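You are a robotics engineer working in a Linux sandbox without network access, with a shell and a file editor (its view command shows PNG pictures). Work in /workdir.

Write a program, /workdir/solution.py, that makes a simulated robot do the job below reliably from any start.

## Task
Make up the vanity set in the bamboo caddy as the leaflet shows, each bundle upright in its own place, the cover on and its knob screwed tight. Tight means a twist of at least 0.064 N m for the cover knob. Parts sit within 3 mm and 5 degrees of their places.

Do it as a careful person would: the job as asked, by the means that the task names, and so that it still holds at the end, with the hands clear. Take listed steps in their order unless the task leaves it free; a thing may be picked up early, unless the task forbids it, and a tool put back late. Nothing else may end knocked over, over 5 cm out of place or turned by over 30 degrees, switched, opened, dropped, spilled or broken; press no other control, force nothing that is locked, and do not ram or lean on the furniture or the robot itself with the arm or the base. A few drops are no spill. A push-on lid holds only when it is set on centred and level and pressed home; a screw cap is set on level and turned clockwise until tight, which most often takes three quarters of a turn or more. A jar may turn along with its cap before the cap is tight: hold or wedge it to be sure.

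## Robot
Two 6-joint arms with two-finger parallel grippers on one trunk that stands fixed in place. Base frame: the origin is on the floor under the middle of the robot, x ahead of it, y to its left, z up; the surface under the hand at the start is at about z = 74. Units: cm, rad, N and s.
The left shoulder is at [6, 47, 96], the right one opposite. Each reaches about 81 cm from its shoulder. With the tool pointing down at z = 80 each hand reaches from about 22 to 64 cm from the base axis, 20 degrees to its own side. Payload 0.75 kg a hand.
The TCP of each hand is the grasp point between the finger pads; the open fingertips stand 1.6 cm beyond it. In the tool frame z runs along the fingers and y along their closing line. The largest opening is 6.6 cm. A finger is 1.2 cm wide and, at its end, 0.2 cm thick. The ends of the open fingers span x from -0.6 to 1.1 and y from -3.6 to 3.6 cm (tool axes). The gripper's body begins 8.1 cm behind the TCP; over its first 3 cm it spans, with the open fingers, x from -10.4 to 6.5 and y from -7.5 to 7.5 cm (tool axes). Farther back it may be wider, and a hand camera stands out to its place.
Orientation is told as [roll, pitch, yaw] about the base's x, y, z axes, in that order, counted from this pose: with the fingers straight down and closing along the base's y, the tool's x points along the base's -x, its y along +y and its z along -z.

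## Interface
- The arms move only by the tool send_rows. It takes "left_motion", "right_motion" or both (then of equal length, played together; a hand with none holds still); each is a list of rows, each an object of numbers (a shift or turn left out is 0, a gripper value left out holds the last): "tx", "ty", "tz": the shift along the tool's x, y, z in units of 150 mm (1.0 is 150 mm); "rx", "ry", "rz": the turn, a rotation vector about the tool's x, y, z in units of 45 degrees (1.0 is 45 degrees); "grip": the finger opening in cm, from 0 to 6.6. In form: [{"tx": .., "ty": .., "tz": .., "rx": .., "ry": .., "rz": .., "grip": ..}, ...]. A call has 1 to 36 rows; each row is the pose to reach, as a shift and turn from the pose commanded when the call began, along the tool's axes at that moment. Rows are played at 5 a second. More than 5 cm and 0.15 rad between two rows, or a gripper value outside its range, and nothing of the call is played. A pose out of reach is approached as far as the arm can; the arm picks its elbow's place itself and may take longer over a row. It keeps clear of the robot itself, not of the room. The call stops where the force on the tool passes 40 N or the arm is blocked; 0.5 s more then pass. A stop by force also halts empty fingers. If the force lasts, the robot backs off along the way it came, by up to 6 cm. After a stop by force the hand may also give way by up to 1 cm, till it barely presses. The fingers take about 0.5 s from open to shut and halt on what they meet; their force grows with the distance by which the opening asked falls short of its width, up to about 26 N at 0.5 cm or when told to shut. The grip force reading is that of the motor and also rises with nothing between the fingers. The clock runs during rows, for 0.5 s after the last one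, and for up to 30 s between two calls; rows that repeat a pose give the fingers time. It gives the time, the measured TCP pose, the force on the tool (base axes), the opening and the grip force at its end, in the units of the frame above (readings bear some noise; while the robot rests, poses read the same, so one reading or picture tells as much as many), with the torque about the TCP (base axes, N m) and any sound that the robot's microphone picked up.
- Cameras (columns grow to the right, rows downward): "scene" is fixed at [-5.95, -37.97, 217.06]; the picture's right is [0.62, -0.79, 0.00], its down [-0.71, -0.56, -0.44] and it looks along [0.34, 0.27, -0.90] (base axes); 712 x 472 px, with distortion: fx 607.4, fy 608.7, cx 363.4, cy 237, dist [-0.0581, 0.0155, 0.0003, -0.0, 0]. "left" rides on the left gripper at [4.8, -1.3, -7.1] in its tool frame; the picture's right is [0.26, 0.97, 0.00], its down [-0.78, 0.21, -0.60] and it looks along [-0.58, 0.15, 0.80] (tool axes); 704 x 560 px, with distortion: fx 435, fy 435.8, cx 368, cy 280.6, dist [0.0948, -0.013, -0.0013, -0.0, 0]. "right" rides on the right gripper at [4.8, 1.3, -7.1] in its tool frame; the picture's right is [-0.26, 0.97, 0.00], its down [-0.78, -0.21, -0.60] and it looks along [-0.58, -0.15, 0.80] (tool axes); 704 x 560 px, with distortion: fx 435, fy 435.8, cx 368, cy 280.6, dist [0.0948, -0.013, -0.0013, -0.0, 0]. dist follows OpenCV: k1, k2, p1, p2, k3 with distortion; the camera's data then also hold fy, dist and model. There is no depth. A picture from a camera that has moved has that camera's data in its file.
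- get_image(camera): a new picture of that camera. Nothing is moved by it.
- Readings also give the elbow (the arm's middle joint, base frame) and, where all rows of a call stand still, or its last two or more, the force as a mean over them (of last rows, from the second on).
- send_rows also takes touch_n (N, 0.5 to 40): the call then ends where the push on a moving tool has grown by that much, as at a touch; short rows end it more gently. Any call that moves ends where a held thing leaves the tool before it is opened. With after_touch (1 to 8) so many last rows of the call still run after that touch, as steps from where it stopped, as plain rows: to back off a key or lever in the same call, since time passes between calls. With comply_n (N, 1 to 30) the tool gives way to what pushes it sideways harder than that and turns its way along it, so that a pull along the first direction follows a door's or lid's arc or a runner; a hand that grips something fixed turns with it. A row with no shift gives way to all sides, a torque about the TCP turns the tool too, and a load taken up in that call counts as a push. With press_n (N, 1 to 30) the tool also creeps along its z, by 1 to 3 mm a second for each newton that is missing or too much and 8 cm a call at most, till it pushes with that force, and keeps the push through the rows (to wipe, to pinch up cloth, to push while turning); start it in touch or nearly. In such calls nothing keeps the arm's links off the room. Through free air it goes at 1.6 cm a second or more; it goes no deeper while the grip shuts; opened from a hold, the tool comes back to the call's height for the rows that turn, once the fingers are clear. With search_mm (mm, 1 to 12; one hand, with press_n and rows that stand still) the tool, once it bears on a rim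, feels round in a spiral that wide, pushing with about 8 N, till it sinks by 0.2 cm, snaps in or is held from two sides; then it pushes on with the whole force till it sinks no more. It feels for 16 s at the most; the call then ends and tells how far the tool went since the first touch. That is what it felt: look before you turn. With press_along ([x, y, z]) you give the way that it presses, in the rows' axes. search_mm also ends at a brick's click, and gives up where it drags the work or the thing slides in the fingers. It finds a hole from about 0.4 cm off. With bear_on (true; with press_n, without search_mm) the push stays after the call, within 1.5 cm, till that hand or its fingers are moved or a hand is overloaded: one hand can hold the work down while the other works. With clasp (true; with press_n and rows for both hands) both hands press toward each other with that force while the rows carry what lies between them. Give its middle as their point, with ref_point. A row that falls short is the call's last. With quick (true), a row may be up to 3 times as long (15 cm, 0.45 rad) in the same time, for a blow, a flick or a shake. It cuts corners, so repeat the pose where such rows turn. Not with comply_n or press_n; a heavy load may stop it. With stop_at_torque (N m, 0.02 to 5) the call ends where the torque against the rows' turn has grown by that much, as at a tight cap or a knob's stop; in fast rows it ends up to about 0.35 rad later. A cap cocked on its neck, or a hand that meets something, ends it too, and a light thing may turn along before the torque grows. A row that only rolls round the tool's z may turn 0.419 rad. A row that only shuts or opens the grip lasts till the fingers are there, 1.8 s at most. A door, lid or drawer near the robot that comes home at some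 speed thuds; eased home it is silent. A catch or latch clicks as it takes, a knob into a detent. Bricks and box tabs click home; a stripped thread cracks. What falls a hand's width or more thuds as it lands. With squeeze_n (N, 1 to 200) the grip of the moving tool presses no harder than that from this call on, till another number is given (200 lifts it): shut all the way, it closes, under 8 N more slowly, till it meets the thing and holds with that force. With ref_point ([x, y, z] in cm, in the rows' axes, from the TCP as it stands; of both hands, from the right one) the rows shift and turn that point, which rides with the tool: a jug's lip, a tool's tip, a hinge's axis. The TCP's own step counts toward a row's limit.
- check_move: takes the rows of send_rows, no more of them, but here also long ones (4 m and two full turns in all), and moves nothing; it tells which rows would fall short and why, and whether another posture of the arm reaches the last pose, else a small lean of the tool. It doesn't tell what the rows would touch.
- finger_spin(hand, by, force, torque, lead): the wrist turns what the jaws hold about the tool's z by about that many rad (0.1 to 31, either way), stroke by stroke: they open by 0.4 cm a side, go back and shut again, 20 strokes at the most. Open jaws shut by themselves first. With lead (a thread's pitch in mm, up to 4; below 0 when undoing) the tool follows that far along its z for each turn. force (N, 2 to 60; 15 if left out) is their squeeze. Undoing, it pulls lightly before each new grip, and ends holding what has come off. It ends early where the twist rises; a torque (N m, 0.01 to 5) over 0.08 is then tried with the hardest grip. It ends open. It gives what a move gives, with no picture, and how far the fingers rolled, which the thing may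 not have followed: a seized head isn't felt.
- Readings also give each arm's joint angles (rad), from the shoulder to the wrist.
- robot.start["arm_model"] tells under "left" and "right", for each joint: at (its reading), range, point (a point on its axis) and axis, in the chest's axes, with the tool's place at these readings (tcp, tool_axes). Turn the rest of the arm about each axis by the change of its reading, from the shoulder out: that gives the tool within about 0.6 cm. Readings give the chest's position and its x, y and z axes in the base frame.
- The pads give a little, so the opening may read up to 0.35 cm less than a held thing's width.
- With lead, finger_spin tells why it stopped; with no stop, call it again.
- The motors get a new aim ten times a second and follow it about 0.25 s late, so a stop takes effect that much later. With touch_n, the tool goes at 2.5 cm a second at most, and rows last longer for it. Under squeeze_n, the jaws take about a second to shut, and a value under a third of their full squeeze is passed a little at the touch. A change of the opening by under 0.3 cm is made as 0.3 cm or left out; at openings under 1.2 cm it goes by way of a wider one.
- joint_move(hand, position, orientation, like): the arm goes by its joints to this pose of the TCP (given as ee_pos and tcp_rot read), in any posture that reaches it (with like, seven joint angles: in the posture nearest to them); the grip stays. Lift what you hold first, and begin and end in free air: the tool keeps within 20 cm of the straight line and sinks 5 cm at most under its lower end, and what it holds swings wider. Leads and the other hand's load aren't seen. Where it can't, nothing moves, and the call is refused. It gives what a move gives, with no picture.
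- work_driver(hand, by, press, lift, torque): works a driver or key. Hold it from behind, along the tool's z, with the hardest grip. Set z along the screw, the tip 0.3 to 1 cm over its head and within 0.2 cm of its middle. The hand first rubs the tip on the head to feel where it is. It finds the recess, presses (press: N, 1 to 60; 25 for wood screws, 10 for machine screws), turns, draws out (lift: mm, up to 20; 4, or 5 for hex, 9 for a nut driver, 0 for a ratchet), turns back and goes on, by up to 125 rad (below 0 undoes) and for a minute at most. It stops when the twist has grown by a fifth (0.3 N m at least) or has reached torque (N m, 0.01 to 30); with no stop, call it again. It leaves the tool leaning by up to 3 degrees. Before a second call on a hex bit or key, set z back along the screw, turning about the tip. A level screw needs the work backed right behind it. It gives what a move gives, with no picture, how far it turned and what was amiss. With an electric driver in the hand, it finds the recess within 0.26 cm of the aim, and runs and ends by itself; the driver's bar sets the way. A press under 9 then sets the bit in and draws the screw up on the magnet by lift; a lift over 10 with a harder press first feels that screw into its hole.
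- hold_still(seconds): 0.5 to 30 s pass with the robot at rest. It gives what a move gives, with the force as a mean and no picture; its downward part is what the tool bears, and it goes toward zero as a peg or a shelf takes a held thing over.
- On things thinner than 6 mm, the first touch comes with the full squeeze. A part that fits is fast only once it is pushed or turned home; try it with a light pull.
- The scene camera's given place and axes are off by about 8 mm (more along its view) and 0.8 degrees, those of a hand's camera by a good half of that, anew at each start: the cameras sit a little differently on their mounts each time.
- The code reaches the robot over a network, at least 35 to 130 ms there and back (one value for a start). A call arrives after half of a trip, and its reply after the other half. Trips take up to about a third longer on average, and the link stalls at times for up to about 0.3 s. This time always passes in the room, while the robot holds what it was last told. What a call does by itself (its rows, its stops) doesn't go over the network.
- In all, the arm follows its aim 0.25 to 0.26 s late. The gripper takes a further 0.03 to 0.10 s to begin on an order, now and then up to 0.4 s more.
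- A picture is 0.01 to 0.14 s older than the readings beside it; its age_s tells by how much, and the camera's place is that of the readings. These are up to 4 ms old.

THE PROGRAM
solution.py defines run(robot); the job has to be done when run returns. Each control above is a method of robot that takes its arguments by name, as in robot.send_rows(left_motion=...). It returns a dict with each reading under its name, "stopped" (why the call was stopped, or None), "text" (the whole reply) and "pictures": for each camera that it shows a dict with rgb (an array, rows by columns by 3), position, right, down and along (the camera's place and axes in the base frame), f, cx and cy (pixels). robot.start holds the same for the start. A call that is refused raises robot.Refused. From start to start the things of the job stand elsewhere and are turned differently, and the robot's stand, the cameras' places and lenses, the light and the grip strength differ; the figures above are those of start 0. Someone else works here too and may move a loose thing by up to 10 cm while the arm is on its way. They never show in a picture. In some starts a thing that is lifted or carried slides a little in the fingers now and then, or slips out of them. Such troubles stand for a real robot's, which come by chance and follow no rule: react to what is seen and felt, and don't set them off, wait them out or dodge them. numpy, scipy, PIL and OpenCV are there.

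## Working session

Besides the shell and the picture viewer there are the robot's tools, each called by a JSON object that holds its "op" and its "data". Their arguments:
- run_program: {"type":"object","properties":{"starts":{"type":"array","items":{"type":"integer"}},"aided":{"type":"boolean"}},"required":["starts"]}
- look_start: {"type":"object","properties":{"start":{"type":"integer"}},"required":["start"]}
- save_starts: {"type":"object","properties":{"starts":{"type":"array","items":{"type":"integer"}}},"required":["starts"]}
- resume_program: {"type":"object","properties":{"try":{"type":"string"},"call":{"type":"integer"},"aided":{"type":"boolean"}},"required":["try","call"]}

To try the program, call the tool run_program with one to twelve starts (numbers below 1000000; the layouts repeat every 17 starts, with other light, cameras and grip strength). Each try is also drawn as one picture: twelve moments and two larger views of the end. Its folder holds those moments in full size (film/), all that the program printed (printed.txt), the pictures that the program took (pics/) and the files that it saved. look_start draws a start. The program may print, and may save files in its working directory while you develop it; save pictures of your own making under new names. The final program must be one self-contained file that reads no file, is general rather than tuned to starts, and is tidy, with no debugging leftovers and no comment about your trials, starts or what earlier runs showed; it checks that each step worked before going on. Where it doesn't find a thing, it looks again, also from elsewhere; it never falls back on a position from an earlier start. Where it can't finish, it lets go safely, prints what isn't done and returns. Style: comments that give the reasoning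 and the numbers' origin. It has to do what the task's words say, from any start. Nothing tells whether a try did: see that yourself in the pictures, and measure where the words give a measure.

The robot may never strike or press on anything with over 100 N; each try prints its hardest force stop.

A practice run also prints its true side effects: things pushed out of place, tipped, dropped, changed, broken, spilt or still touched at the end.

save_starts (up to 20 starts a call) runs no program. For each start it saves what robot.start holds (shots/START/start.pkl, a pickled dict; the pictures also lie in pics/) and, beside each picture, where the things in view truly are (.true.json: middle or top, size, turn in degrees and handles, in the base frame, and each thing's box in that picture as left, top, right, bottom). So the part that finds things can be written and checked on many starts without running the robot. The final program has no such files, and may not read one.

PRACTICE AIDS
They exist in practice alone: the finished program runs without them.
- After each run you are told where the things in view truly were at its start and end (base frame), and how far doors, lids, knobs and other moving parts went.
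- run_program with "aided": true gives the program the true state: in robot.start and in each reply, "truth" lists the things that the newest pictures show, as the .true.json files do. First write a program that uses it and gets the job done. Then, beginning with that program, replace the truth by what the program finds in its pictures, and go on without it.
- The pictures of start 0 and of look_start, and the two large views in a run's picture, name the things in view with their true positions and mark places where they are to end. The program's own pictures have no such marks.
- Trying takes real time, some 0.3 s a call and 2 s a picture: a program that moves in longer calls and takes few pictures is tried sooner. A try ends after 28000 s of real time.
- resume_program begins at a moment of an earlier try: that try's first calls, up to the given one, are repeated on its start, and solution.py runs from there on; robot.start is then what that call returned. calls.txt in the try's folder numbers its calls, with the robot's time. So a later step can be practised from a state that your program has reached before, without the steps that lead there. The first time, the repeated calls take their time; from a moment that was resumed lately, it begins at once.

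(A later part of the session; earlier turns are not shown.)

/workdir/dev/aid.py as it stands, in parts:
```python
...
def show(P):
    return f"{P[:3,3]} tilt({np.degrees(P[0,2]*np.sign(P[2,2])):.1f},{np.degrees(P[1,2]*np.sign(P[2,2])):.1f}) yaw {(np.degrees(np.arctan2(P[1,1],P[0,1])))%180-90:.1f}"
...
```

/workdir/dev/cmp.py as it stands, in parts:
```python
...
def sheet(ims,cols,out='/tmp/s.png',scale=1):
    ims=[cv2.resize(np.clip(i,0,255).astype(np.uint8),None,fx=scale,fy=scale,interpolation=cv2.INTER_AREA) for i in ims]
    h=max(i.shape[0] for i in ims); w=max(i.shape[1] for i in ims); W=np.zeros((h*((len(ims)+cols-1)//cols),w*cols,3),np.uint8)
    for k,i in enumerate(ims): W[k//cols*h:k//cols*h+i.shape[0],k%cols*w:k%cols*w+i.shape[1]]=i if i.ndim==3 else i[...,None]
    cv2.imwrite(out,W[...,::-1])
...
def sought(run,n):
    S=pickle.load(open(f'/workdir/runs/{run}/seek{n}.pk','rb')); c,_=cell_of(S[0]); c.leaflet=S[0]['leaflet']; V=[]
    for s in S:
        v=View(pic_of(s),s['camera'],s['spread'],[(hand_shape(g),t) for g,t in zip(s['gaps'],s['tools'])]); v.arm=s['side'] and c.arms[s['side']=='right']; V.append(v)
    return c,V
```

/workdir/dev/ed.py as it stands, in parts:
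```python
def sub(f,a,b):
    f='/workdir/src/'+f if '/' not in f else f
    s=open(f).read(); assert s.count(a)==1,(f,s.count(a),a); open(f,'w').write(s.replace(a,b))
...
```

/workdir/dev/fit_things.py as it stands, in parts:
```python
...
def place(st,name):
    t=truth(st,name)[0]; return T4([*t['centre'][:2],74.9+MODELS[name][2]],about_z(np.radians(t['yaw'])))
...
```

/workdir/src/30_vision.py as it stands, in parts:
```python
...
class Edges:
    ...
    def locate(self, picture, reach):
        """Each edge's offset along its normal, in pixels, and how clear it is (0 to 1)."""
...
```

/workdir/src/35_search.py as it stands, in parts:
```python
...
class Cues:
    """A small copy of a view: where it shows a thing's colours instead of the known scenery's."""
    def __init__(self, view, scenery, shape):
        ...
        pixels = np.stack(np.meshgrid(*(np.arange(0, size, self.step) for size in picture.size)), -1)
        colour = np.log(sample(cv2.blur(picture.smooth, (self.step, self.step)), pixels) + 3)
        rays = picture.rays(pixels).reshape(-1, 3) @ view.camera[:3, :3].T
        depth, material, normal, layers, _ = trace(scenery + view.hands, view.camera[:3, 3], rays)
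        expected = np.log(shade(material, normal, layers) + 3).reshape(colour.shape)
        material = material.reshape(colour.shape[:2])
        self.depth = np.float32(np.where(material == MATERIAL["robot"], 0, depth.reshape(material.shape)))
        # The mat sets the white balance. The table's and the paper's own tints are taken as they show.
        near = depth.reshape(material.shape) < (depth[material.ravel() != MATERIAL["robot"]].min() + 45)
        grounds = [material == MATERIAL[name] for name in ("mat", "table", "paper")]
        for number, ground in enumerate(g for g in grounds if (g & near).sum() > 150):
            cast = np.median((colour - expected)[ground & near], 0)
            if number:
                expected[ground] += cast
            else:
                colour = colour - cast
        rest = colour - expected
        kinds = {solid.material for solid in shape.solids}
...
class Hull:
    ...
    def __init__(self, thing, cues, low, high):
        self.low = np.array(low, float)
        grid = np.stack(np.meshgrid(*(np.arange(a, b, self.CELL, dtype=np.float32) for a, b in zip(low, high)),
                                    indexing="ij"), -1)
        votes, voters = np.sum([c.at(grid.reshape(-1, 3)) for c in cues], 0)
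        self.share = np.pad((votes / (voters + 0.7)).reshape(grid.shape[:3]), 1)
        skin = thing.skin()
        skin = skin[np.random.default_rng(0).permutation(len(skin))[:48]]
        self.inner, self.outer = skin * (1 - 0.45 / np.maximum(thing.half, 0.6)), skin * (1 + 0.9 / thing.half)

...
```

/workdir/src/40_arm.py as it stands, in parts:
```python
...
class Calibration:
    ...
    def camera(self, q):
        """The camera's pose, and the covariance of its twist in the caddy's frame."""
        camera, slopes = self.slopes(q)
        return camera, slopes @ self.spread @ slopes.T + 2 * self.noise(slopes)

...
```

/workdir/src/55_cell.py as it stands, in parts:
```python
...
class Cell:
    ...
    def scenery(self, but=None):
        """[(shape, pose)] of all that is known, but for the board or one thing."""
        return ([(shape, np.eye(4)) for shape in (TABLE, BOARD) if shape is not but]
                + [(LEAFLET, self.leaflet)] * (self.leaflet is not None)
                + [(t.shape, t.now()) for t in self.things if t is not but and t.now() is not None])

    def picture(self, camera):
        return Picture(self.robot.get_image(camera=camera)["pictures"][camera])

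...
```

```bash
cd /workdir && for f in dev/build.py dev/hooks.py dev/aid.py dev/trace.py dev/cmp.py dev/fake.py dev/f2.sh dev/lg.sh dev/ed.py dev/lint.py dev/plan_test.py dev/rp.py dev/sh.py; do echo "=== $f"; cat $f; done; cat /tmp/c.py
```

```text
=== dev/build.py
import sys,glob
from hooks import source
s=source(len(sys.argv)>1)
for f in sys.argv[1:]: s+='\n\n'+open(f).read()
compile(s,'solution.py','exec'); open('/workdir/solution.py','w').write(s); print(len(s.splitlines()),'lines')
=== dev/hooks.py
import glob
def source(hooked=True):
    s=''.join(open(f).read() for f in sorted(glob.glob('/workdir/src/*.py')))
    for a,b in [("        self.support, self.count, self.merit = good.mean()","        self.good, self.found = good, edges; self.support, self.count, self.merit = good.mean()"),
                ("        best = max(sightings, key","        self.all_fits = sightings; best = self.last_fit = max(sightings, key"),
                ("\n    thing.place = found\n","\n    thing.place, thing.merit = found, best\n"),
                ("    seen = cell.fit(knob","    cell.turns=sum(turns); seen = cell.fit(knob")]*hooked:
        assert s.count(a)==1,a
        s=s.replace(a,b)
    return s
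=== dev/aid.py
import pickle, time
np.set_printoptions(linewidth=200,suppress=True,precision=2)
NAMES={'pink bundle':'pink','pad stack':'blue','black bundle':'black','cover':'clear','knob':'knob'}
def overlay(view,fits,name,s=1):
    pic=view.picture; im=(255*(pic.rgb/255.)**.8).astype(np.uint8)
    for f in fits:
        if f is None or not f.count: continue
        for p,g in zip((f.found.pixels+.5)*pic.focal/f.picture.focal-.5,f.good):
            x,y=np.round(p).astype(int); im[y:y+2,x:x+2]=(0,255,0) if g else (255,0,0)
    cv2.imwrite(name+'.jpg',im[...,::-1])
def keep(c,view,tag):
    c.shots.append(dict(tag=tag,side=view.arm and view.arm.side,rgb=view.picture.rgb.astype(np.uint8),lens=(view.picture.focal,view.picture.centre,view.picture.dist),camera=view.camera,spread=view.spread,
       tools=[h[1] for h in view.hands],gaps=[a.gap for a in c.arms],leaflet=c.leaflet,held={t.name:t.holder and t.held for t in c.things},qs=[a.q for a in c.arms],mount=view.arm and view.arm.model.mount,things={t.name:t.now() for t in c.things}))
class Spy:
    """Wraps the robot: counts calls, keeps the last truth."""
    def __init__(s,robot,n=0): s.r=robot; s.T={}; s.n=n; s.start=robot.start; s.Refused=robot.Refused; s.truth=robot.start.get('truth'); s.last=robot.start
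    def __getattr__(s,k):
        f=getattr(s.r,k)
        def g(**kw):
            t0=time.time(); o=f(**kw); s.T[k]=s.T.get(k,0)+time.time()-t0; s.n+=1; s.last=o if 'time' in o else s.last
            if k=='get_image': s.truth=o.get('truth')
            else:
                for w in ('sound','heard','thud','click','crack'):
                    if w in o.get('text',''): log('   SOUND',[l for l in o['text'].splitlines() if w in l]); break
            return o
        return g
def save(c,name):
    d=dict(n=c.robot.n,base=c.base,tbase=getattr(c,'tbase',c.base),leaflet=c.leaflet,scene=c.scene_camera,arms=[dict(model=dict(a.model.__dict__),fr=dict(a.friction.__dict__),command=a.command) for a in c.arms],
        things=[dict(place=t.place,last=t.last,grasp=t.grasp and tuple(t.grasp),held=t.held,holder=t.holder and c.arms.index(t.holder)) for t in c.things])
    pickle.dump(d,open(name+'.ck','wb'))
def load(robot,path):
    d=pickle.load(open('/workdir/runs/'+path+'.ck','rb')); robot.n=d['n']; c=Cell(robot); c.base=d['base']; c.tbase=d.get('tbase',c.base); c.leaflet=d['leaflet']; c.scene_camera=d.get('scene'); c.surveyed=True; c.shots=[]
    for a,e in zip(c.arms,d['arms']):
        a.model=Calibration(np.eye(4),np.eye(4)); a.model.__dict__.update(e['model']); a.friction.__dict__.update(e['fr'] if e['fr']['state'].ndim==1 else {}); a.command=e['command']
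    for t,e in zip(c.things,d['things']):
        t.place,t.last,t.held,t.grasp=e['place'],e.get('last'),e['held'],e.get('grasp') and Grasp(*e['grasp']); t.holder=None if e['holder'] is None else c.arms[e['holder']]
        if t.holder: t.holder.load=t
    return c
def show(P):
    return f"{P[:3,3]} tilt({np.degrees(P[0,2]*np.sign(P[2,2])):.1f},{np.degrees(P[1,2]*np.sign(P[2,2])):.1f}) yaw {(np.degrees(np.arctan2(P[1,1],P[0,1])))%180-90:.1f}"
def true_of(c,t):
    T=[u for u in (c.robot.truth or []) if NAMES.get(t.name,'divider') in u['name']]
    if not T: return 'no truth'
    u=min(T,key=lambda u:length(carry(c.tbase,u['centre'])-t.now()[:3,3]))
    return f"true {carry(c.tbase,u['centre'])-(0,0,.5*(t is c.cover))} tilt {u['tilt']} yaw {u['yaw']+np.degrees(np.arctan2(c.tbase[1,0],c.tbase[0,0])):.0f}"
LOG=[None]
def log(*a):
    if LOG[0] is None: LOG[0]=open('log.txt','w')
    LOG[0].write(' '.join(map(str,a))+'\n'); LOG[0].flush()
=== dev/trace.py
RESUME=None; MAXREC=3; SCREW=False; R=[0]
def traced():
    G=globals(); k=[0]; fit0=Cell.fit; send0=Arm.send; print0=print
    def fit(c,t,vs,spread):
        P=t.now(); H=t.held; ok=fit0(c,t,vs,spread); f=c.last_fit; k[0]+=1; nm=f'v{k[0]:03d}'; c.shots=[]
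        for i,v in enumerate(vs): overlay(v,[v.board,f.fits[i]],nm+'ab'[i]); keep(c,v,nm); c.shots[-1]['things'][t.name]=P; c.shots[-1].update(H=H,prior=spread,name=t.name)
        pickle.dump(c.shots,open(nm+'.pk','wb'))
        log(f'{nm} #{c.robot.n} {t.name[:5]} {"ok" if ok else "MISS"}{c.all_fits.index(f)}',*[f'B{v.board.support:.1f} T{g.count}/{g.support:.2f}' for v,g in zip(vs,f.fits)],*['S%.2f'%s for s in f.studs],f'd{length(f.twist[:3]):.2f}/{57*length(f.twist[3:]):.0f} {show(t.now())} |',true_of(c,t) if c.robot.truth else '')
        return ok
    def send(a,commands,*b,**kw):
        try: send0(a,commands,*b,**kw)
        finally:
            r=a.reply; log(f"     #{a.robot.n} {a.side[0]} n{len(commands)} q2 {a.q[2]:.2f} lag{((a.q-a.command)*1000).round().astype(int)} F{np.array(r[a.side+'_force']).round()} M{r[a.side+'_wrist_torque'][2]} gap {a.gap:.2f}",'' if not a.model else show(a.load.now()) if a.load else carry(a.tool,PAD),r['stopped'] or '')
    Cell.fit=fit; Arm.send=send
    def wrap(name,after=None):
        f=G[name]
        def g(c,*a,**kw):
            t=a[0] if a and isinstance(a[0],Thing) else None
            if name=='recover':
                R[0]+=1
                if R[0]>MAXREC: raise KeyboardInterrupt
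            if name=='advance' and c.surveyed: save(c,f'at{c.robot.n}')
            if name=='screw_knob' and not SCREW: raise KeyboardInterrupt
            log('==',name,t.name if t else '',f'#{c.robot.n} t{c.robot.last["time"]:.0f}'); r=f(c,*a,**kw)
            if after: log('  ->',after(c,t,r,*a))
            return r
        G[name]=g
    def desc(c,t,m,*a):
        if m is None: return 'NONE'
        return f'{m.arm.side} {m.cost:.1f} w{m.grasp.width} '+' '.join(f"{np.degrees(np.arccos(-P[2,2])):.0f}{'u' if P[2,0]>0 else 'd'}" for P in (m.start@m.grasp.tool,m.end@m.grasp.tool))+(' goal' if m.final else ' stop '+show(m.end))
    def loc(c,t,r,_,views,*a):
        if not r or t.last is not None or t is c.cover:
            c.shots=[]; [keep(c,v,'seek') for v in views]; pickle.dump(c.shots,open(f'seek{c.robot.n}.pk','wb')); c.shots=[]
        return f'{t.merit:.2f} '+(show(t.place) if r else 'LOST')
    for n in ('advance','take','put','seen_at_rest','recover','seek','insert_divider','insert_bundle','seat_cover','start_knob','set_down','inspect'): wrap(n)
    wrap('plan',desc); wrap('locate',loc); wrap('screw_knob',lambda c,*a:f'turns {c.turns:.2f}')
    wrap('best_stroke',lambda c,t,r:f'{r[0].side} lean {np.degrees(np.arccos(-r[1].tool[2,2])):.0f} span {np.degrees(r[3]-r[2]):.0f}')
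    def say(*a): log('!!',*a); print0(*a)
    G['print']=say
run0=run
def run(robot):
    global Cell
    traced(); t0=time.time(); Cell0=Cell; spy=Spy(robot)
    c=load(spy,RESUME) if RESUME else Cell(spy); c.shots=[]; Cell=lambda r:c
    T=robot.start.get('truth')
    if T and not RESUME: cad=[t for t in T if 'caddy' in t['name']][0]; c.tbase=inverse(hinge(Z,np.radians(cad['yaw']),[*cad['centre'][:2],74.9]))
    try: run0(spy)
    except KeyboardInterrupt: print("ABORT")
    print(f'calls {spy.n} robot {spy.last["time"]:.0f}s real {time.time()-t0:.0f}s cpu {time.process_time():.0f}',{k:round(v) for k,v in spy.T.items()})
=== dev/cmp.py
import sys,pickle,glob,json; import numpy as np
from hooks import source
G={}; exec(compile(source()+open('/workdir/dev/aid.py').read(),'src','exec'),G); globals().update(G)
class View:
    def __init__(s,*a): s.picture,s.camera,s.spread,s.hands=a
def pic_of(s):
    f,c,d=s['lens']; return Picture(dict(rgb=s['rgb'],f=f[0],fy=f[1],cx=c[0],cy=c[1],dist=d,right=[1,0,0],down=[0,1,0],along=[0,0,1],position=[0,0,0]))
def shots(run): return pickle.load(open(glob.glob(f'/workdir/runs/{run}*/shots.pkl')[0],'rb'))
def render(pic,cam,things):
    u,v=np.meshgrid(np.arange(pic.size[0]),np.arange(pic.size[1])); r=pic.rays(np.stack([u,v],-1).reshape(-1,2))@cam[:3,:3].T
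    d,m,n,l,o=trace(things,cam[:3,3],r); return shade(m,n,l).reshape(*u.shape,3).astype(np.uint8)
def wire(im,pic,cam,shape,place,col=(255,0,0),k=1,o=(0,0),solids=None):
    for s in (solids or shape.solids):
        for a,b,*_ in s.edges:
            P=carry(inverse(cam)@place,np.linspace(s.points[a],s.points[b],16)); P=P[P[:,2]>1]
            if len(P)>1: cv2.polylines(im,[np.round(((pic.project(P)-o+.5)*k-.5)*16).astype(np.int32)],False,col,1,cv2.LINE_AA,4)
def sheet(ims,cols,out='/tmp/s.png',scale=1):
    ims=[cv2.resize(np.clip(i,0,255).astype(np.uint8),None,fx=scale,fy=scale,interpolation=cv2.INTER_AREA) for i in ims]
    h=max(i.shape[0] for i in ims); w=max(i.shape[1] for i in ims); W=np.zeros((h*((len(ims)+cols-1)//cols),w*cols,3),np.uint8)
    for k,i in enumerate(ims): W[k//cols*h:k//cols*h+i.shape[0],k%cols*w:k%cols*w+i.shape[1]]=i if i.ndim==3 else i[...,None]
    cv2.imwrite(out,W[...,::-1])
def stretch(im,lo=2,hi=98):
    im=cv2.GaussianBlur(im.astype(np.float32),(0,0),.8); a,b=np.percentile(im,[lo,hi]); return np.clip((im-a)/(b-a)*255,0,255).astype(np.uint8)
class NoRobot:
    start=pickle.load(open('/workdir/shots/3/start.pkl','rb'))
def cell_of(s):
    c=Cell(NoRobot)
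    for t,p in zip(c.things,s['things'].values()): t.place=p
    v=View(pic_of(s),s['camera'],s['spread'],[(hand_shape(g),t) for g,t in zip(s['gaps'],s['tools'])]); v.arm=None
    return c,v
def marks(v,fits):
    im=v.picture.rgb.copy()
    for f in fits:
        if f.count:
            for p,g in zip((f.found.pixels+.5)*v.picture.focal/f.picture.focal-.5,f.good): x,y=np.round(p).astype(int); im[y:y+2,x:x+2]=(0,255,0) if g else (255,0,0)
    return im
def true_base(st):
    T=json.load(open(f'/workdir/shots/{st}/pics/000_scene.true.json'))['things']; cad=[t for t in T if 'caddy' in t['name']][0]
    return inverse(hinge(Z,np.radians(cad['yaw']),[*cad['centre'][:2],74.9]))
def surveyed(st):
    d=sorted(glob.glob(f'/workdir/runs/01[678]_start{st}/shots.pkl'))[-1]; S=pickle.load(open(d,'rb'))
    class R: start=pickle.load(open(f'/workdir/shots/{st}/start.pkl','rb'))
    c=load(R,d.split('runs/')[1].replace('shots.pkl','surveyed')); V=[]
    for s in S:
        v=View(pic_of(s),s['camera'],s['spread'],[(hand_shape(g),t) for g,t in zip(s['gaps'],s['tools'])]); v.arm=s['side'] and c.arms[s['side']=='right']; v.gaps=s['gaps']; V.append(v)
    T=json.load(open(f'/workdir/shots/{st}/pics/000_scene.true.json'))['things']; cad=[t for t in T if 'caddy' in t['name']][0]
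    B=inverse(hinge(Z,np.radians(cad['yaw']),[*cad['centre'][:2],74.9])); truth={}; c.base=B
    for t in c.things[2:]:
        u=[u for u in T if NAMES[t.name] in u['name']][0]
        truth[t.name]=B@hinge(Z,np.radians(u['yaw']),np.array(u['centre'])-(0,0,.5*(t is c.cover)))@(hinge(X,np.radians(u['tilt'])) if t is c.cover else hinge(Y,np.radians(u['tilt'])))
    return c,V,truth
def found(st):
    class R: start=pickle.load(open(f'/workdir/shots/{st}/start.pkl','rb'))
    d=sorted(glob.glob(f'/workdir/runs/01[678]_start{st}/shots.pkl'))[-1]
    c=load(R,d.split('runs/')[1].replace('shots.pkl','surveyed'))
    for t,p in zip(c.things,pickle.load(open(f'/workdir/shots/{st}/found.pkl','rb'))['places']): t.place=p
    for a in c.arms: a.q=a.park
    c.base=true_base(st)
    return c
def replay(run,nm):
    import types
    S=pickle.load(open(glob.glob(f'/workdir/runs/{run}/{nm}.pk')[0],'rb')); c,_=cell_of(S[0]); c.leaflet=S[0]['leaflet']; V=[]
    for s in S:
        v=View(pic_of(s),s['camera'],s['spread'],[(hand_shape(g),t) for g,t in zip(s['gaps'],s['tools'])]); v.arm=c.arms[s['side']=='right']; V.append(v)
    t=[t for t in c.things if t.name[:5]==s['name'][:5]][0]
    if s['held'][s['name']] is not None:
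        tool=t.place@inverse(s['H']); t.held=s['H']; t.holder=v.arm; v.arm.model=types.SimpleNamespace(mount=s['mount'],tool=lambda q:tool)
    return c,t,V,s['prior']
def logged(run):
    import re
    for l in open(f'/workdir/runs/{run}/log.txt'):
        if re.match(r'v\d',l):
            m=re.search(r'true \[(.*)\] tilt (\d+)',l); yield l[:4],l.split()[2],m and np.array(m[1].split(),float),m and int(m[2])
def sought(run,n):
    S=pickle.load(open(f'/workdir/runs/{run}/seek{n}.pk','rb')); c,_=cell_of(S[0]); c.leaflet=S[0]['leaflet']; V=[]
    for s in S:
        v=View(pic_of(s),s['camera'],s['spread'],[(hand_shape(g),t) for g,t in zip(s['gaps'],s['tools'])]); v.arm=s['side'] and c.arms[s['side']=='right']; V.append(v)
    return c,V
=== dev/fake.py
"""Kinematic dry run with true vision: python3 dev/fake.py MODE seeds...   MODE: 0 plain, m moved, s slip"""
import sys,time,types,traceback; sys.path.insert(0,'/workdir/dev')
import cmp
from cmp import *
G=cmp.G
class Fake:
    class Refused(Exception): pass
    def __init__(s,c,mode,rng):
        s.c=c; s.rng=rng; s.start=c.robot.start; s.T={t:t.place for t in c.things}; s.held={}; s.gap={a:6.6 for a in c.arms}; s.q={a:a.q for a in c.arms}
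        s.n=0; s.time=0; s.turn=0; s.notes=[]; s.mode=mode; s.victim=c.things[rng.integers(2*(mode=='m'),7)]; s.count=rng.integers(3,45); s.hits={}
    def scatter(s,t,xy,r,rests):
        c=s.c; B=Blocks(FIXED_BLOCKS+[(s.T[u],u.half,u.is_round) for u in c.things if u is not t]+[(c.leaflet@pose((0,0,-3)),LEAFLET_HALF+(.5,1,3.3),False)])
        for i in range(2000):
            row=np.r_[xy+unit(s.rng.normal(size=2))*s.rng.uniform(r/2,r+i*.02),s.rng.uniform(0,6.3)]; P=level_poses(row,level_at(row))@rests[s.rng.integers(len(rests))]; K=carry(P,t.skin())
            if np.ptp(level_at(K))==0 and level_at(row)<=0 and B.distance(K+(0,0,.3)*(K[:,2:]<-.6)).min()>.15: s.T[t]=P; s.notes.append(f'{t.name[:5]}->{P[:3,3].round(1)} z{P[2,2]:.0f}'); return
    def send_rows(s,stop_at_torque=None,touch_n=None,squeeze_n=None,**kw):
        c=s.c; (k,rows),=kw.items(); a=c.arms[k[0]=='r']; P0=chain(a.command)[-1]; s.n+=1; s.time+=.6; stopped=None; prev=np.zeros(6)
        assert 1<=len(rows)<=36
        for r in rows:
            tw=np.array([r[k] for k in('tx','ty','tz','rx','ry','rz')])*np.repeat([15,np.pi/4],3); d=twist_between(nudge(P0,prev),nudge(P0,tw)); prev=tw
            assert length(d[:3])<5 and length(d[3:])<.15
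            old=a.model.tool(s.q[a]); q=angles_for(nudge(P0,tw)); assert np.abs(q-s.q[a]).max()<.6,(q,s.q[a]); s.q[a]=q; tool=a.model.tool(q); s.time+=.2
            if 'grip' in r:
                if r['grip']>0: s.gap[a]=r['grip']; s.held.pop(a,0)
                elif a not in s.held:
                    s.gap[a]=0.0
                    for t in c.things[::-1]:
                        p=carry(inverse(s.T[t])@tool,TIP)
                        if t is c.cover and length(p-STUD.middle)<.7: s.gap[a]=.5
                        elif (np.abs(p)<t.half+(.7,0,0)).all(): s.gap[a]=round(2*t.half[1]-.05,2)
                        else: continue
                        s.held[a]=t,inverse(tool)@s.T[t]; break
            t=None
            if a in s.held:
                t,H=s.held[a]
                if t is c.knob and not t.holder:
                    s.turn-=turn_of(tool[:3,:3]@old[:3,:3].T)[2]/2/np.pi; s.T[t]=raised(t.goal,max(0,.6-.1*s.turn))
                    if s.turn>6 and stop_at_torque: stopped='torque'; break
                else: s.T[t]=tool@H
                if s.mode=='s' and t is s.victim:
                    s.count-=1
                    if s.count==-6: s.held.pop(a); s.gap[a]=0.0; s.scatter(t,s.T[t][:2,3],3,rests_of(t))
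            if s.mode=='m' and length(tool[:3,3]-s.T[s.victim][:3,3])<16 and s.victim is [t for t in c.things if not in_place(c,t)][0]:
                s.mode=''; P=s.T[s.victim]; s.scatter(s.victim,P[:2,3],10,[min(rests_of(s.victim),key=lambda R:abs(R[2,2]-P[2,2]))])
            C,R=arm_balls(a,q,s.gap[a]); pts=[(C,R,.3),(carry(tool,finger_points(round(s.gap[a],1))),0,-.05)]+([(carry(s.T[t],t.skin()),0,-.45)] if t and not in_caddy(s.T[t]) and min(length(s.T[t][:2,3]-h) for h in np.array(HOLDERS))>.5 else [])
            B=Blocks(FIXED_BLOCKS+[MAT_BLOCK,(c.leaflet,LEAFLET_HALF,False)]+[(s.T[u],u.half-.1,u.is_round) for u in c.things if u is not t])
            for i,(p,rad,lim) in enumerate(pts):
                d=B.distance(p,rad).min()
                if d<lim: key=('bulk','finger','load')[i]+'@'+s.phase; s.hits[key]=round(min(float(d),s.hits.get(key,9)),1)
        q=s.q[a]*[a.sign,1,1,a.sign,1,a.sign]
        return {a.side+'_joint angles':np.insert(q,2,0),a.side+'_finger_gap':s.gap[a],'stopped':stopped,'text':''}
def nearest(c,t):
    F=c.robot; P=t.now() if t.now() is not None else t.last; T=F.T[t]
    if P is None: return T
    if t.is_round:
        if T[:3,2]@P[:3,2]<0 and t.kind!='knob': T=T@hinge(Y,np.pi)
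        return pose(T[:3,3],swing(P[:3,2],T[:3,2])@P[:3,:3]) if T[:3,2]@P[:3,2]>-.9 else T
    return min(T@relabels_of(t),key=lambda Q:length(twist_between(P,Q)[3:]))
def fit(c,t,views,spread):
    T=nearest(c,t); d=twist_between(t.now(),T)
    if length(d[:3])>1 or length(d[3:])>.3: return False
    if t.holder: t.held=inverse(t.holder.tool)@T
    else: t.place=T
    return True
def loc(c,t,*a): t.place=c.robot.T[t]; return True
Cell.look=lambda c,a:types.SimpleNamespace(arm=a,q=a.q); Cell.fit=fit; G['locate']=loc; G['survey']=None; Arm.STIFFNESS=Arm.STIFFNESS*1e6
def over(c):
    for a in c.arms: c.park(a)
    return types.SimpleNamespace(arm=None)
G['overview']=over; Friction.lag=lambda s,q,d:0*q; Friction.learn=lambda *a:None
for n in ('take','put','recover','seek','screw_knob'):
    def wrap(f,n):
        def g(c,*a,**k): c.robot.phase=n+':'+(a[0].name[:5] if a else ''); return f(c,*a,**k)
        return g
    G[n]=wrap(G[n],n)
for seed in map(int,sys.argv[2:]):
    G['Cell']=Cell; c=found(seed%17); t0=time.time()
    for a in c.arms: a.command=a.q.copy()
    F=c.robot=Fake(c,sys.argv[1],np.random.default_rng(seed))
    for a in c.arms: a.robot=F
    G['Cell']=lambda r:c; said=[]; G['print']=lambda *a:said.append(str(a[0]))
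    try: run(F)
    except Exception: said.append(''.join(traceback.format_exc().splitlines(True)[-7:]))
    import itertools
    print(seed,*F.notes,'|','; '.join(k.replace('The vanity set is made up.','OK')+(f' x{n}' if (n:=len(list(g)))>1 else '') for k,g in itertools.groupby(said))[:900],F.hits or '',f'[{F.time:.0f}s {time.time()-t0:.0f}s]',flush=True)
=== dev/f2.sh
#!/bin/bash
# f2.sh MODE from to : two fake runs side by side
export OMP_NUM_THREADS=1 OPENBLAS_NUM_THREADS=1; cd /workdir
python3 dev/fake.py $1 $(seq $2 2 $3) > /tmp/a.txt 2>&1 & python3 dev/fake.py $1 $(seq $(($2+1)) 2 $3) > /tmp/b.txt 2>&1; wait; cat /tmp/a.txt /tmp/b.txt
=== dev/lg.sh
#!/bin/bash
# brief log of a run
grep -v '^     #' /workdir/runs/$1/log.txt | grep -v '== \(advance\|plan\|put\|locate\)' | sed 's/ \+/ /g; s/\[ /[/g; s/ \]/]/g'
=== dev/ed.py
def sub(f,a,b):
    f='/workdir/src/'+f if '/' not in f else f
    s=open(f).read(); assert s.count(a)==1,(f,s.count(a),a); open(f,'w').write(s.replace(a,b))
def cut(f,a,b,new=''):
    f='/workdir/src/'+f if '/' not in f else f
    s=open(f).read(); i=s.index(a); j=s.index(b,i) if b else len(s); open(f,'w').write(s[:i]+new+s[j:])
=== dev/lint.py
"""Undefined globals and unused top-level names in the built source."""
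import sys,dis,builtins,re; sys.path.insert(0,'/workdir/dev')
from hooks import source
s=source(False); code=compile(s,'s','exec'); G={}; exec(code,G)
def walk(c):
    for i in dis.get_instructions(c):
        if i.opname=='LOAD_GLOBAL' and i.argval not in G and not hasattr(builtins,i.argval): print('undefined',i.argval,c.co_name)
    for k in c.co_consts:
        if hasattr(k,'co_code'): walk(k)
walk(code)
for n in set(G)|set(re.findall(r'def (\w+)',s))|set(re.findall(r'self\.(\w+)',s)):
    if len(re.findall(r'\b'+n+r'\b',s))==1 and not n.startswith('__') and n!='run': print('unused',n)
print('long',[i+1 for i,l in enumerate(s.splitlines()) if len(l)>120].__len__())
=== dev/plan_test.py
import sys,time; sys.path.insert(0,'/workdir/dev')
from cmp import *
def desc(m):
    out=f'{m.arm.side[0]}{m.cost:.1f}'+('S' if m.grasp.width<1 else '')
    for P in (m.start@m.grasp.tool,m.end@m.grasp.tool):
        out+=f" {np.degrees(np.arccos(-P[2,2])):.0f}{'u' if P[2,0]>0 else 'd'}"
    return out+('' if m.final else ' @%.0f,%.0f%s>'%(*m.end[:2,3],'L' if abs(m.end[2,2])<.5 else ''))
for st in map(int,sys.argv[1:]):
    c=found(st); t0=time.time(); s=f'{st:2d}'
    for t in c.things:
        s+=' | '
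        for k in range(4):
            u,m,_=next_move(c,t)
            s+=(u.name[:5]+":")*(u is not t)+desc(m); u.place=m.end
            if m.final: break
        t.place=t.goal
    print(s,'[%.0fs]'%(time.time()-t0),flush=True)
=== dev/rp.py
"""Replay logged fits: python3 dev/rp.py names runs...  gives support and error; also with the thing displaced by 3 cm"""
import sys; sys.path.insert(0,'/workdir/dev')
from cmp import *
S={}
for run in sys.argv[2:]:
    for nm,name,true,tilt in logged(run):
        if name not in sys.argv[1]: continue
        row=[]
        for k in (0,1):
            c,t,V,prior=replay(run,nm)
            if k:
                if t.holder: row+=[0]; continue
                a=int(nm[1:])*2.4; t.place=shifted(t.place,3*np.array([np.cos(a),np.sin(a),0]))
            ok=c.fit(t,V,prior); f=c.last_fit; n=sum(g.count for g in f.fits); s=sum(g.count*g.support for g in f.fits)/max(n,30)
            row+=[s] if k else [s,length((t.now()[:3,3]-true)[:2])]
        S.setdefault(name,[]).append(row)
for k,v in S.items(): v=np.array(v); print(k,len(v),'low',np.sort(v[:,0])[:4],'err %.3f'%np.sqrt((v[:,1]**2).mean()),np.sort(v[:,1])[-3:],'false',np.sort(v[:,2])[-4:])
=== dev/sh.py
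import sys,cv2,numpy as np,glob
d=sys.argv[1]; names=sys.argv[2:]; ims=[]
for n in names:
    for f in sorted(glob.glob(f'/workdir/runs/{d}*/{n}*.jpg')): ims.append(cv2.imread(f))
cols=2 if len(ims)<=4 else 3 if len(ims)<=9 else 4
s=min(1,1500/cols/ims[0].shape[1]); ims=[cv2.resize(i,None,fx=s,fy=s,interpolation=cv2.INTER_AREA) for i in ims]
h=max(i.shape[0] for i in ims); w=max(i.shape[1] for i in ims); W=np.zeros((h*((len(ims)+cols-1)//cols),w*cols,3),np.uint8)
for k,i in enumerate(ims): W[k//cols*h:k//cols*h+i.shape[0],k%cols*w:k%cols*w+i.shape[1]]=i
cv2.imwrite('/tmp/s.png',W)
import sys; sys.path.insert(0,'/workdir/dev')
from cmp import *
for st in map(int,sys.argv[1:]):
    c,V,T=surveyed(st); out=f'{st:2d}'
    for t in c.bundles+[c.knob,c.cover]:
        ok=locate(c,t,V); P=t.place; k=0 if t is c.cover else 2
        out+=f' | {t.merit:.2f} '+(f'{P[0,3]:.0f},{P[1,3]:.0f},{P[2,3]:.2f} e{length(P[:3,3]-T[t.name][:3,3]):.1f} t{np.degrees(np.arccos(np.clip(P[2,2],-1,1))):.0f}'+(f' y{np.degrees(np.arctan2(P[1,k],P[0,k]))%180:.0f}' if abs(P[2,k])<.7 else '') if ok else 'LOST')
    print(out,flush=True)
    pickle.dump(dict(places=[t.place for t in c.things]),open(f'/workdir/shots/{st}/found.pkl','wb'))
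```

```bash
cd /workdir; ls shots; ls runs/030_start40 | head -80
```

```text
0
1
10
11
12
13
14
15
16
2
3
4
5
50
51
52
53
54
55
56
57
58
59
6
60
61
62
63
64
65
66
67
68
69
7
8
9
at129.ck
at34.ck
at65.ck
at97.ck
calls.txt
film
film.png
log.txt
pics
printed.txt
seek129.pk
seek161.pk
seek34.pk
seek65.pk
seek97.pk
solution.py
```

```bash
cd /workdir && export OMP_NUM_THREADS=1 OPENBLAS_NUM_THREADS=1 && cat > /tmp/a.py <<'E'
import sys; sys.path.insert(0,'/workdir/dev')
from cmp import *
c,V=sought('030_start40',34)
sheet([v.picture.rgb for v in V],4,scale=.55)
print([ (t.name, None if t.place is None else t.place[:3,3]) for t in c.things])
print(V[0].camera[:3,3])
E
python3 /tmp/a.py; dev/lg.sh 030_start40 | head -30
```

```text
[('left divider', array([15.02,  4.96,  3.6 ])), ('right divider', array([20.99,  4.94,  3.52])), ('pink bundle', array([-34.8 ,  -5.  ,   0.92])), ('pad stack', array([ 4.11, 20.85,  2.55])), ('black bundle', array([-18.33,  -9.83,   3.75])), ('cover', None), ('knob', array([24.02, -2.9 ,  1.3 ]))]
[138.37 -75.19 126.39]
 -> 0.54 [15.02 4.96 3.6] tilt(0.0,0.0) yaw 0.4
 -> 0.52 [20.99 4.94 3.52] tilt(1.3,1.3) yaw -0.2
 -> 0.35 [-34.8 -5. 0.92] tilt(-57.3,-2.3) yaw 2.3
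 -> 0.51 [4.11 20.85 2.55] tilt(0.0,-0.0) yaw 51.2
 -> 0.42 [-18.33 -9.83 3.75] tilt(0.0,-0.0) yaw -84.9
 -> 0.50 [24.02 -2.9 1.3] tilt(-0.0,-0.0) yaw -14.3
 -> 0.27 LOST
== seek cover #34 t74
 -> 0.27 LOST
!! the cover is not found
== recover #65 t171
== seek cover #65 t171
 -> 0.27 LOST
!! the cover is not found
== recover #97 t252
== seek cover #97 t252
 -> 0.27 LOST
!! the cover is not found
== recover #129 t326
== seek cover #129 t326
 -> 0.27 LOST
!! the cover is not found
!! ABORT
!! calls 161 robot 407s real 506s cpu 50 {'send_rows': 350, 'get_image': 94}
```

View /tmp/s.png

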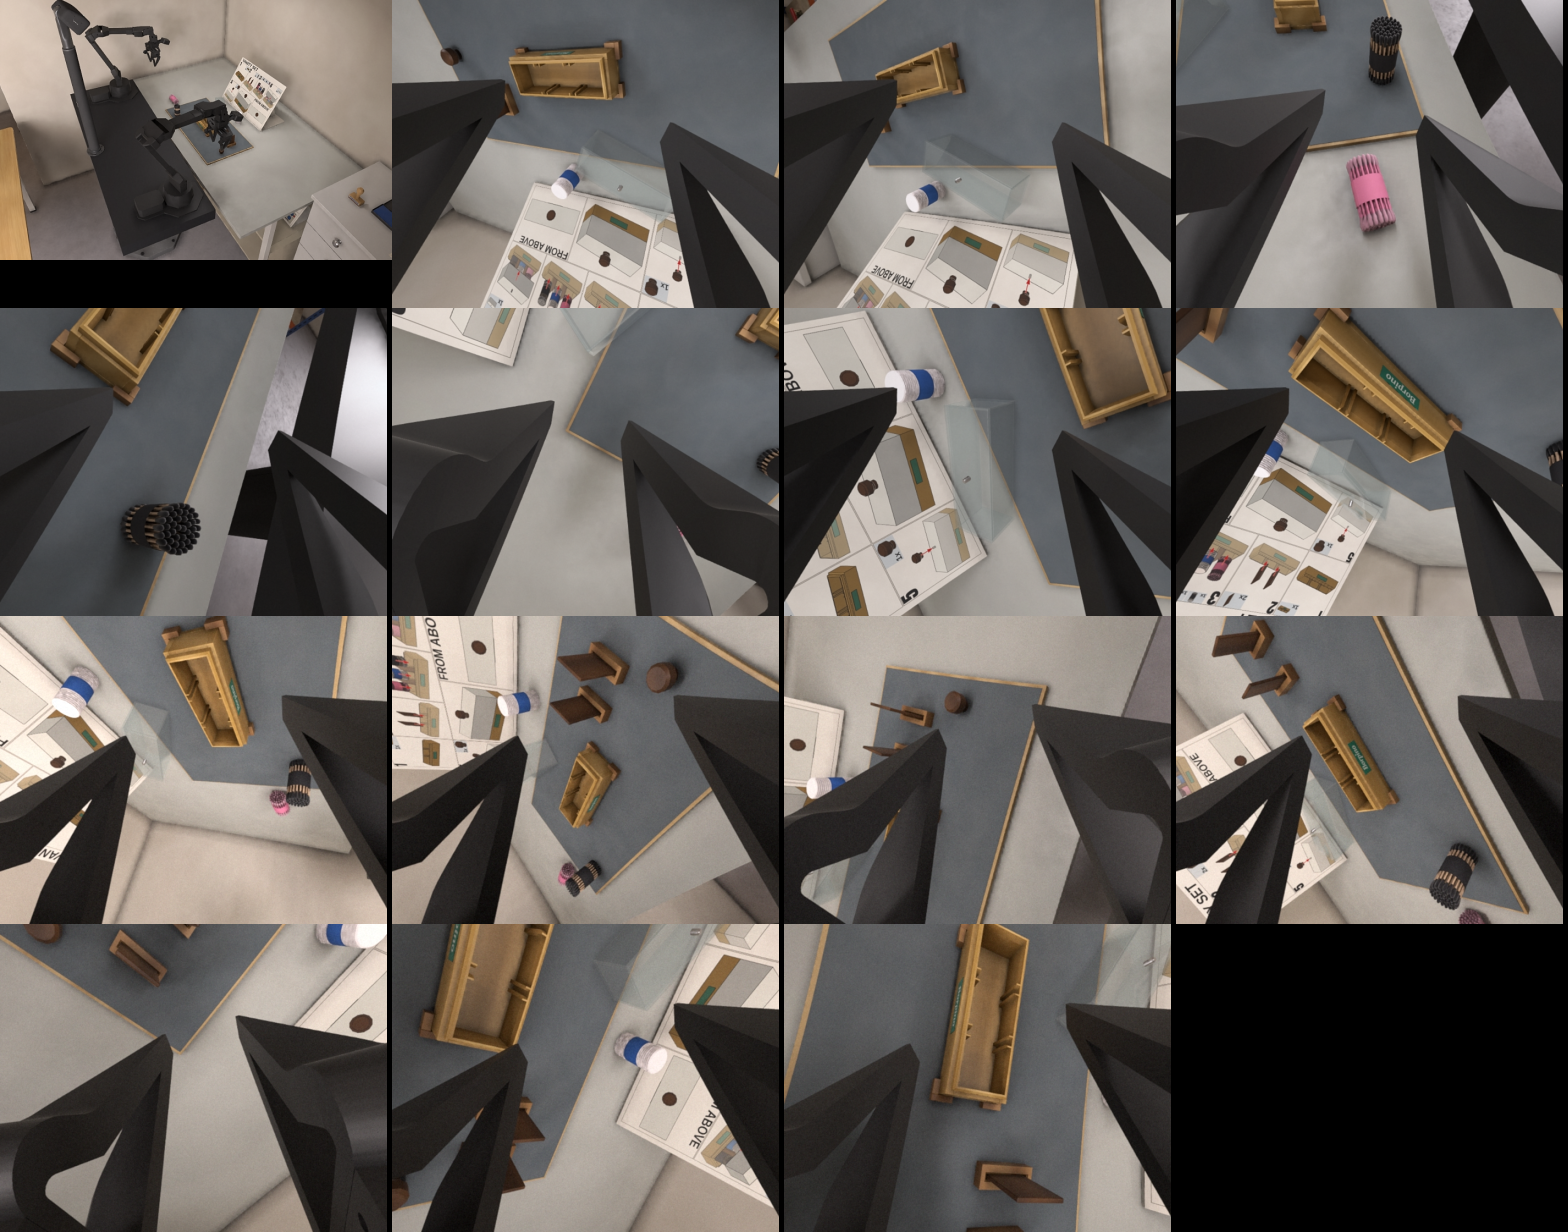

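```bash
cd /workdir && export OMP_NUM_THREADS=1 OPENBLAS_NUM_THREADS=1 PYTHONPATH=dev && cp -r src /tmp/src_bak0 && python3 - <<'E'
from ed import *
sub('35_search.py',"""        near = depth.reshape(material.shape) < (depth[material.ravel() != MATERIAL["robot"]].min() + 45)
""","""        hits = (view.camera[:3, 3] + rays * depth[:, None]).reshape(colour.shape)
        near = (np.abs(hits[..., 0]) < 42) & (np.abs(hits[..., 1] - 15) < 29)
""")
sub('35_search.py',"""        self.share = np.pad((votes / (voters + 0.7)).reshape(grid.shape[:3]), 1)
""","""        self.share = np.pad((votes / (voters + 0.7)).reshape(grid.shape[:3]), 1, "edge")
        self.share[:, :, [0, -1]] = 0
""")
E
cat > /tmp/a.py <<'E'
import sys; sys.path.insert(0,'/workdir/dev')
from cmp import *
c,V=sought('030_start40',34)
C=[Cues(v,c.scenery(c.cover),c.cover.shape) for v in V]
sheet([np.dstack([q.cue*255,q.cue*255,np.maximum(q.cue*255,(q.depth==0)*90)]) for q in C],5,scale=1.2)
for n in (34,65,97,129):
    c,V=sought('030_start40',n)
    print(locate(c,c.cover,V),c.cover.merit,c.cover.place is not None and show(c.cover.place))
E
python3 /tmp/a.py
```

```text
Traceback (most recent call last):
  File "/tmp/a.py", line 2, in <module>
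    from cmp import *
  File "/workdir/dev/cmp.py", line 3, in <module>
    G={}; exec(compile(source()+open('/workdir/dev/aid.py').read(),'src','exec'),G); globals().update(G)
          ~~~~^^^^^^^^^^^^^^^^^^^^^^^^^^^^^^^^^^^^^^^^^^^^^^^^^^^^^^^^^^^^^^^^^^^^^
  File "src", line 7, in <module>
ModuleNotFoundError: No module named 'cv2'
```

View /tmp/s.png

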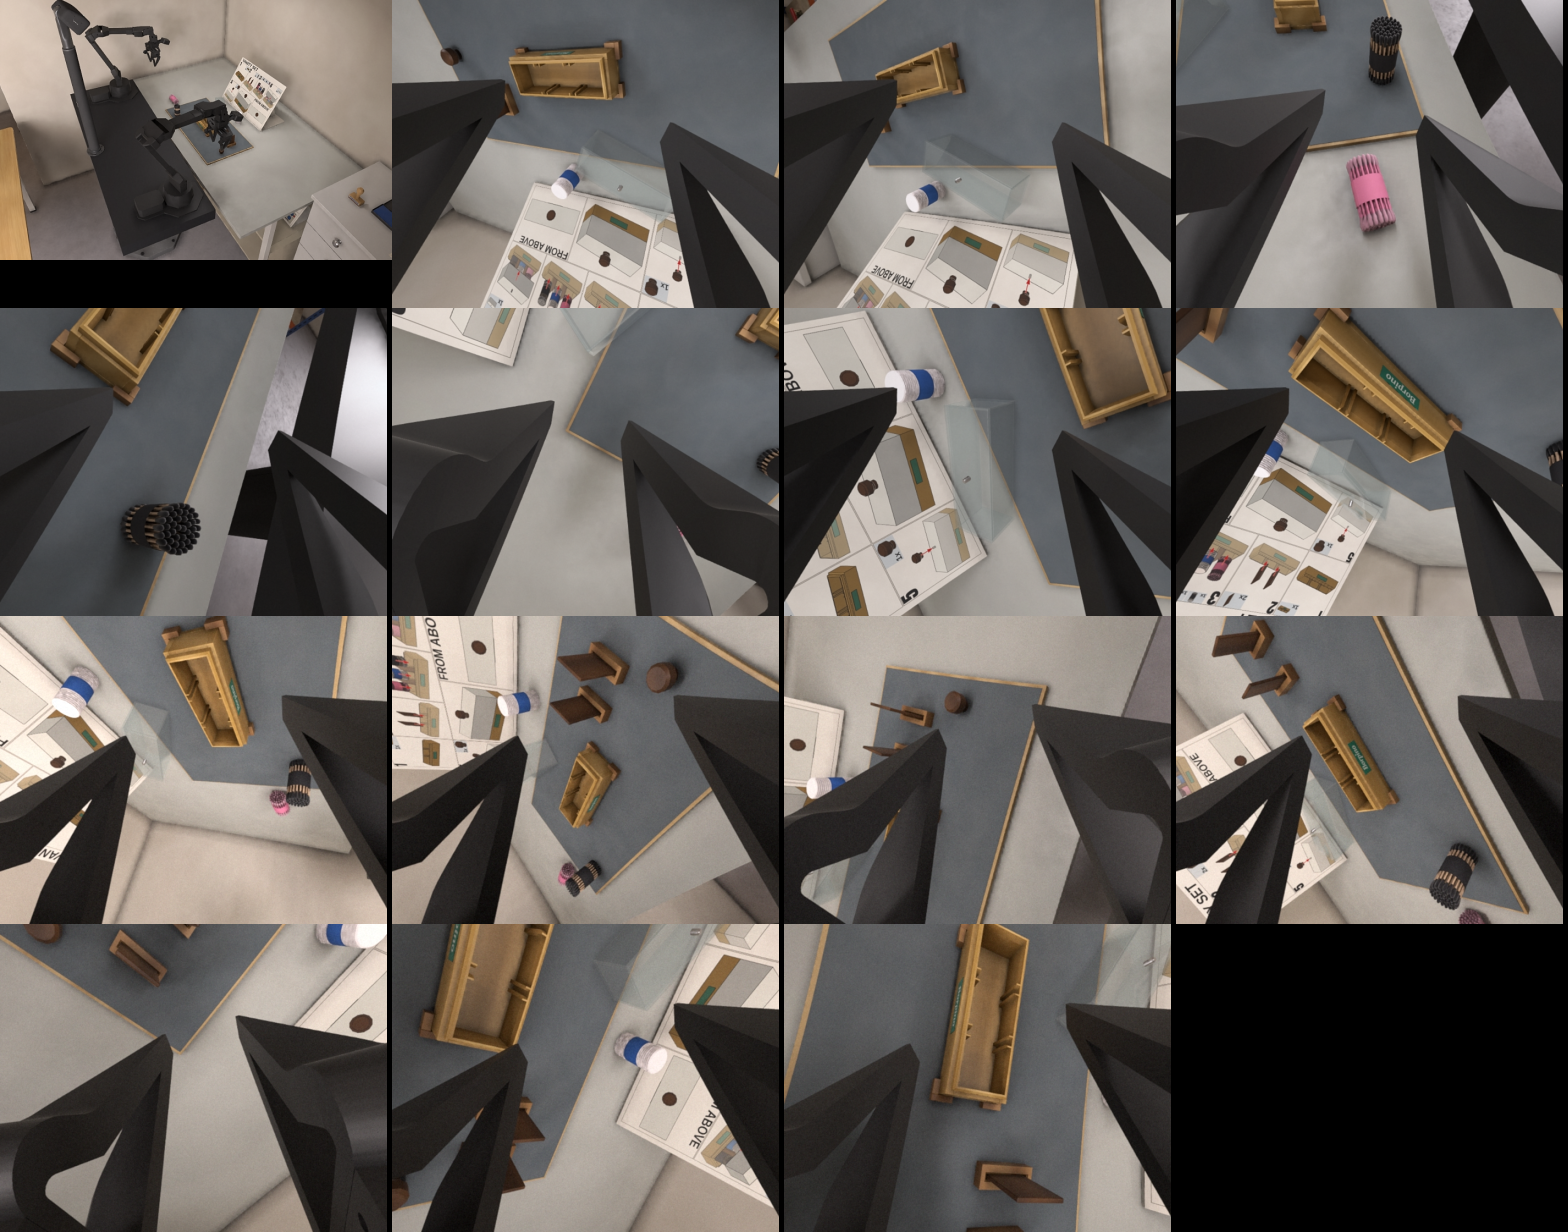

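```bash
cd /workdir && export OMP_NUM_THREADS=1 OPENBLAS_NUM_THREADS=1; python3 /tmp/a.py
```

```text
True 0.48581049415810335 [-9.21 16.02  2.78] tilt(-0.4,-2.2) yaw -26.1
True 0.464207467899174 [-9.16 15.77  2.9 ] tilt(-0.0,-0.0) yaw -26.6
True 0.4322232644037033 [-9.22 15.75  2.9 ] tilt(0.0,-0.0) yaw -26.5
True 0.4533235821563266 [-9.26 15.78  2.9 ] tilt(-0.0,-0.0) yaw -26.5
```

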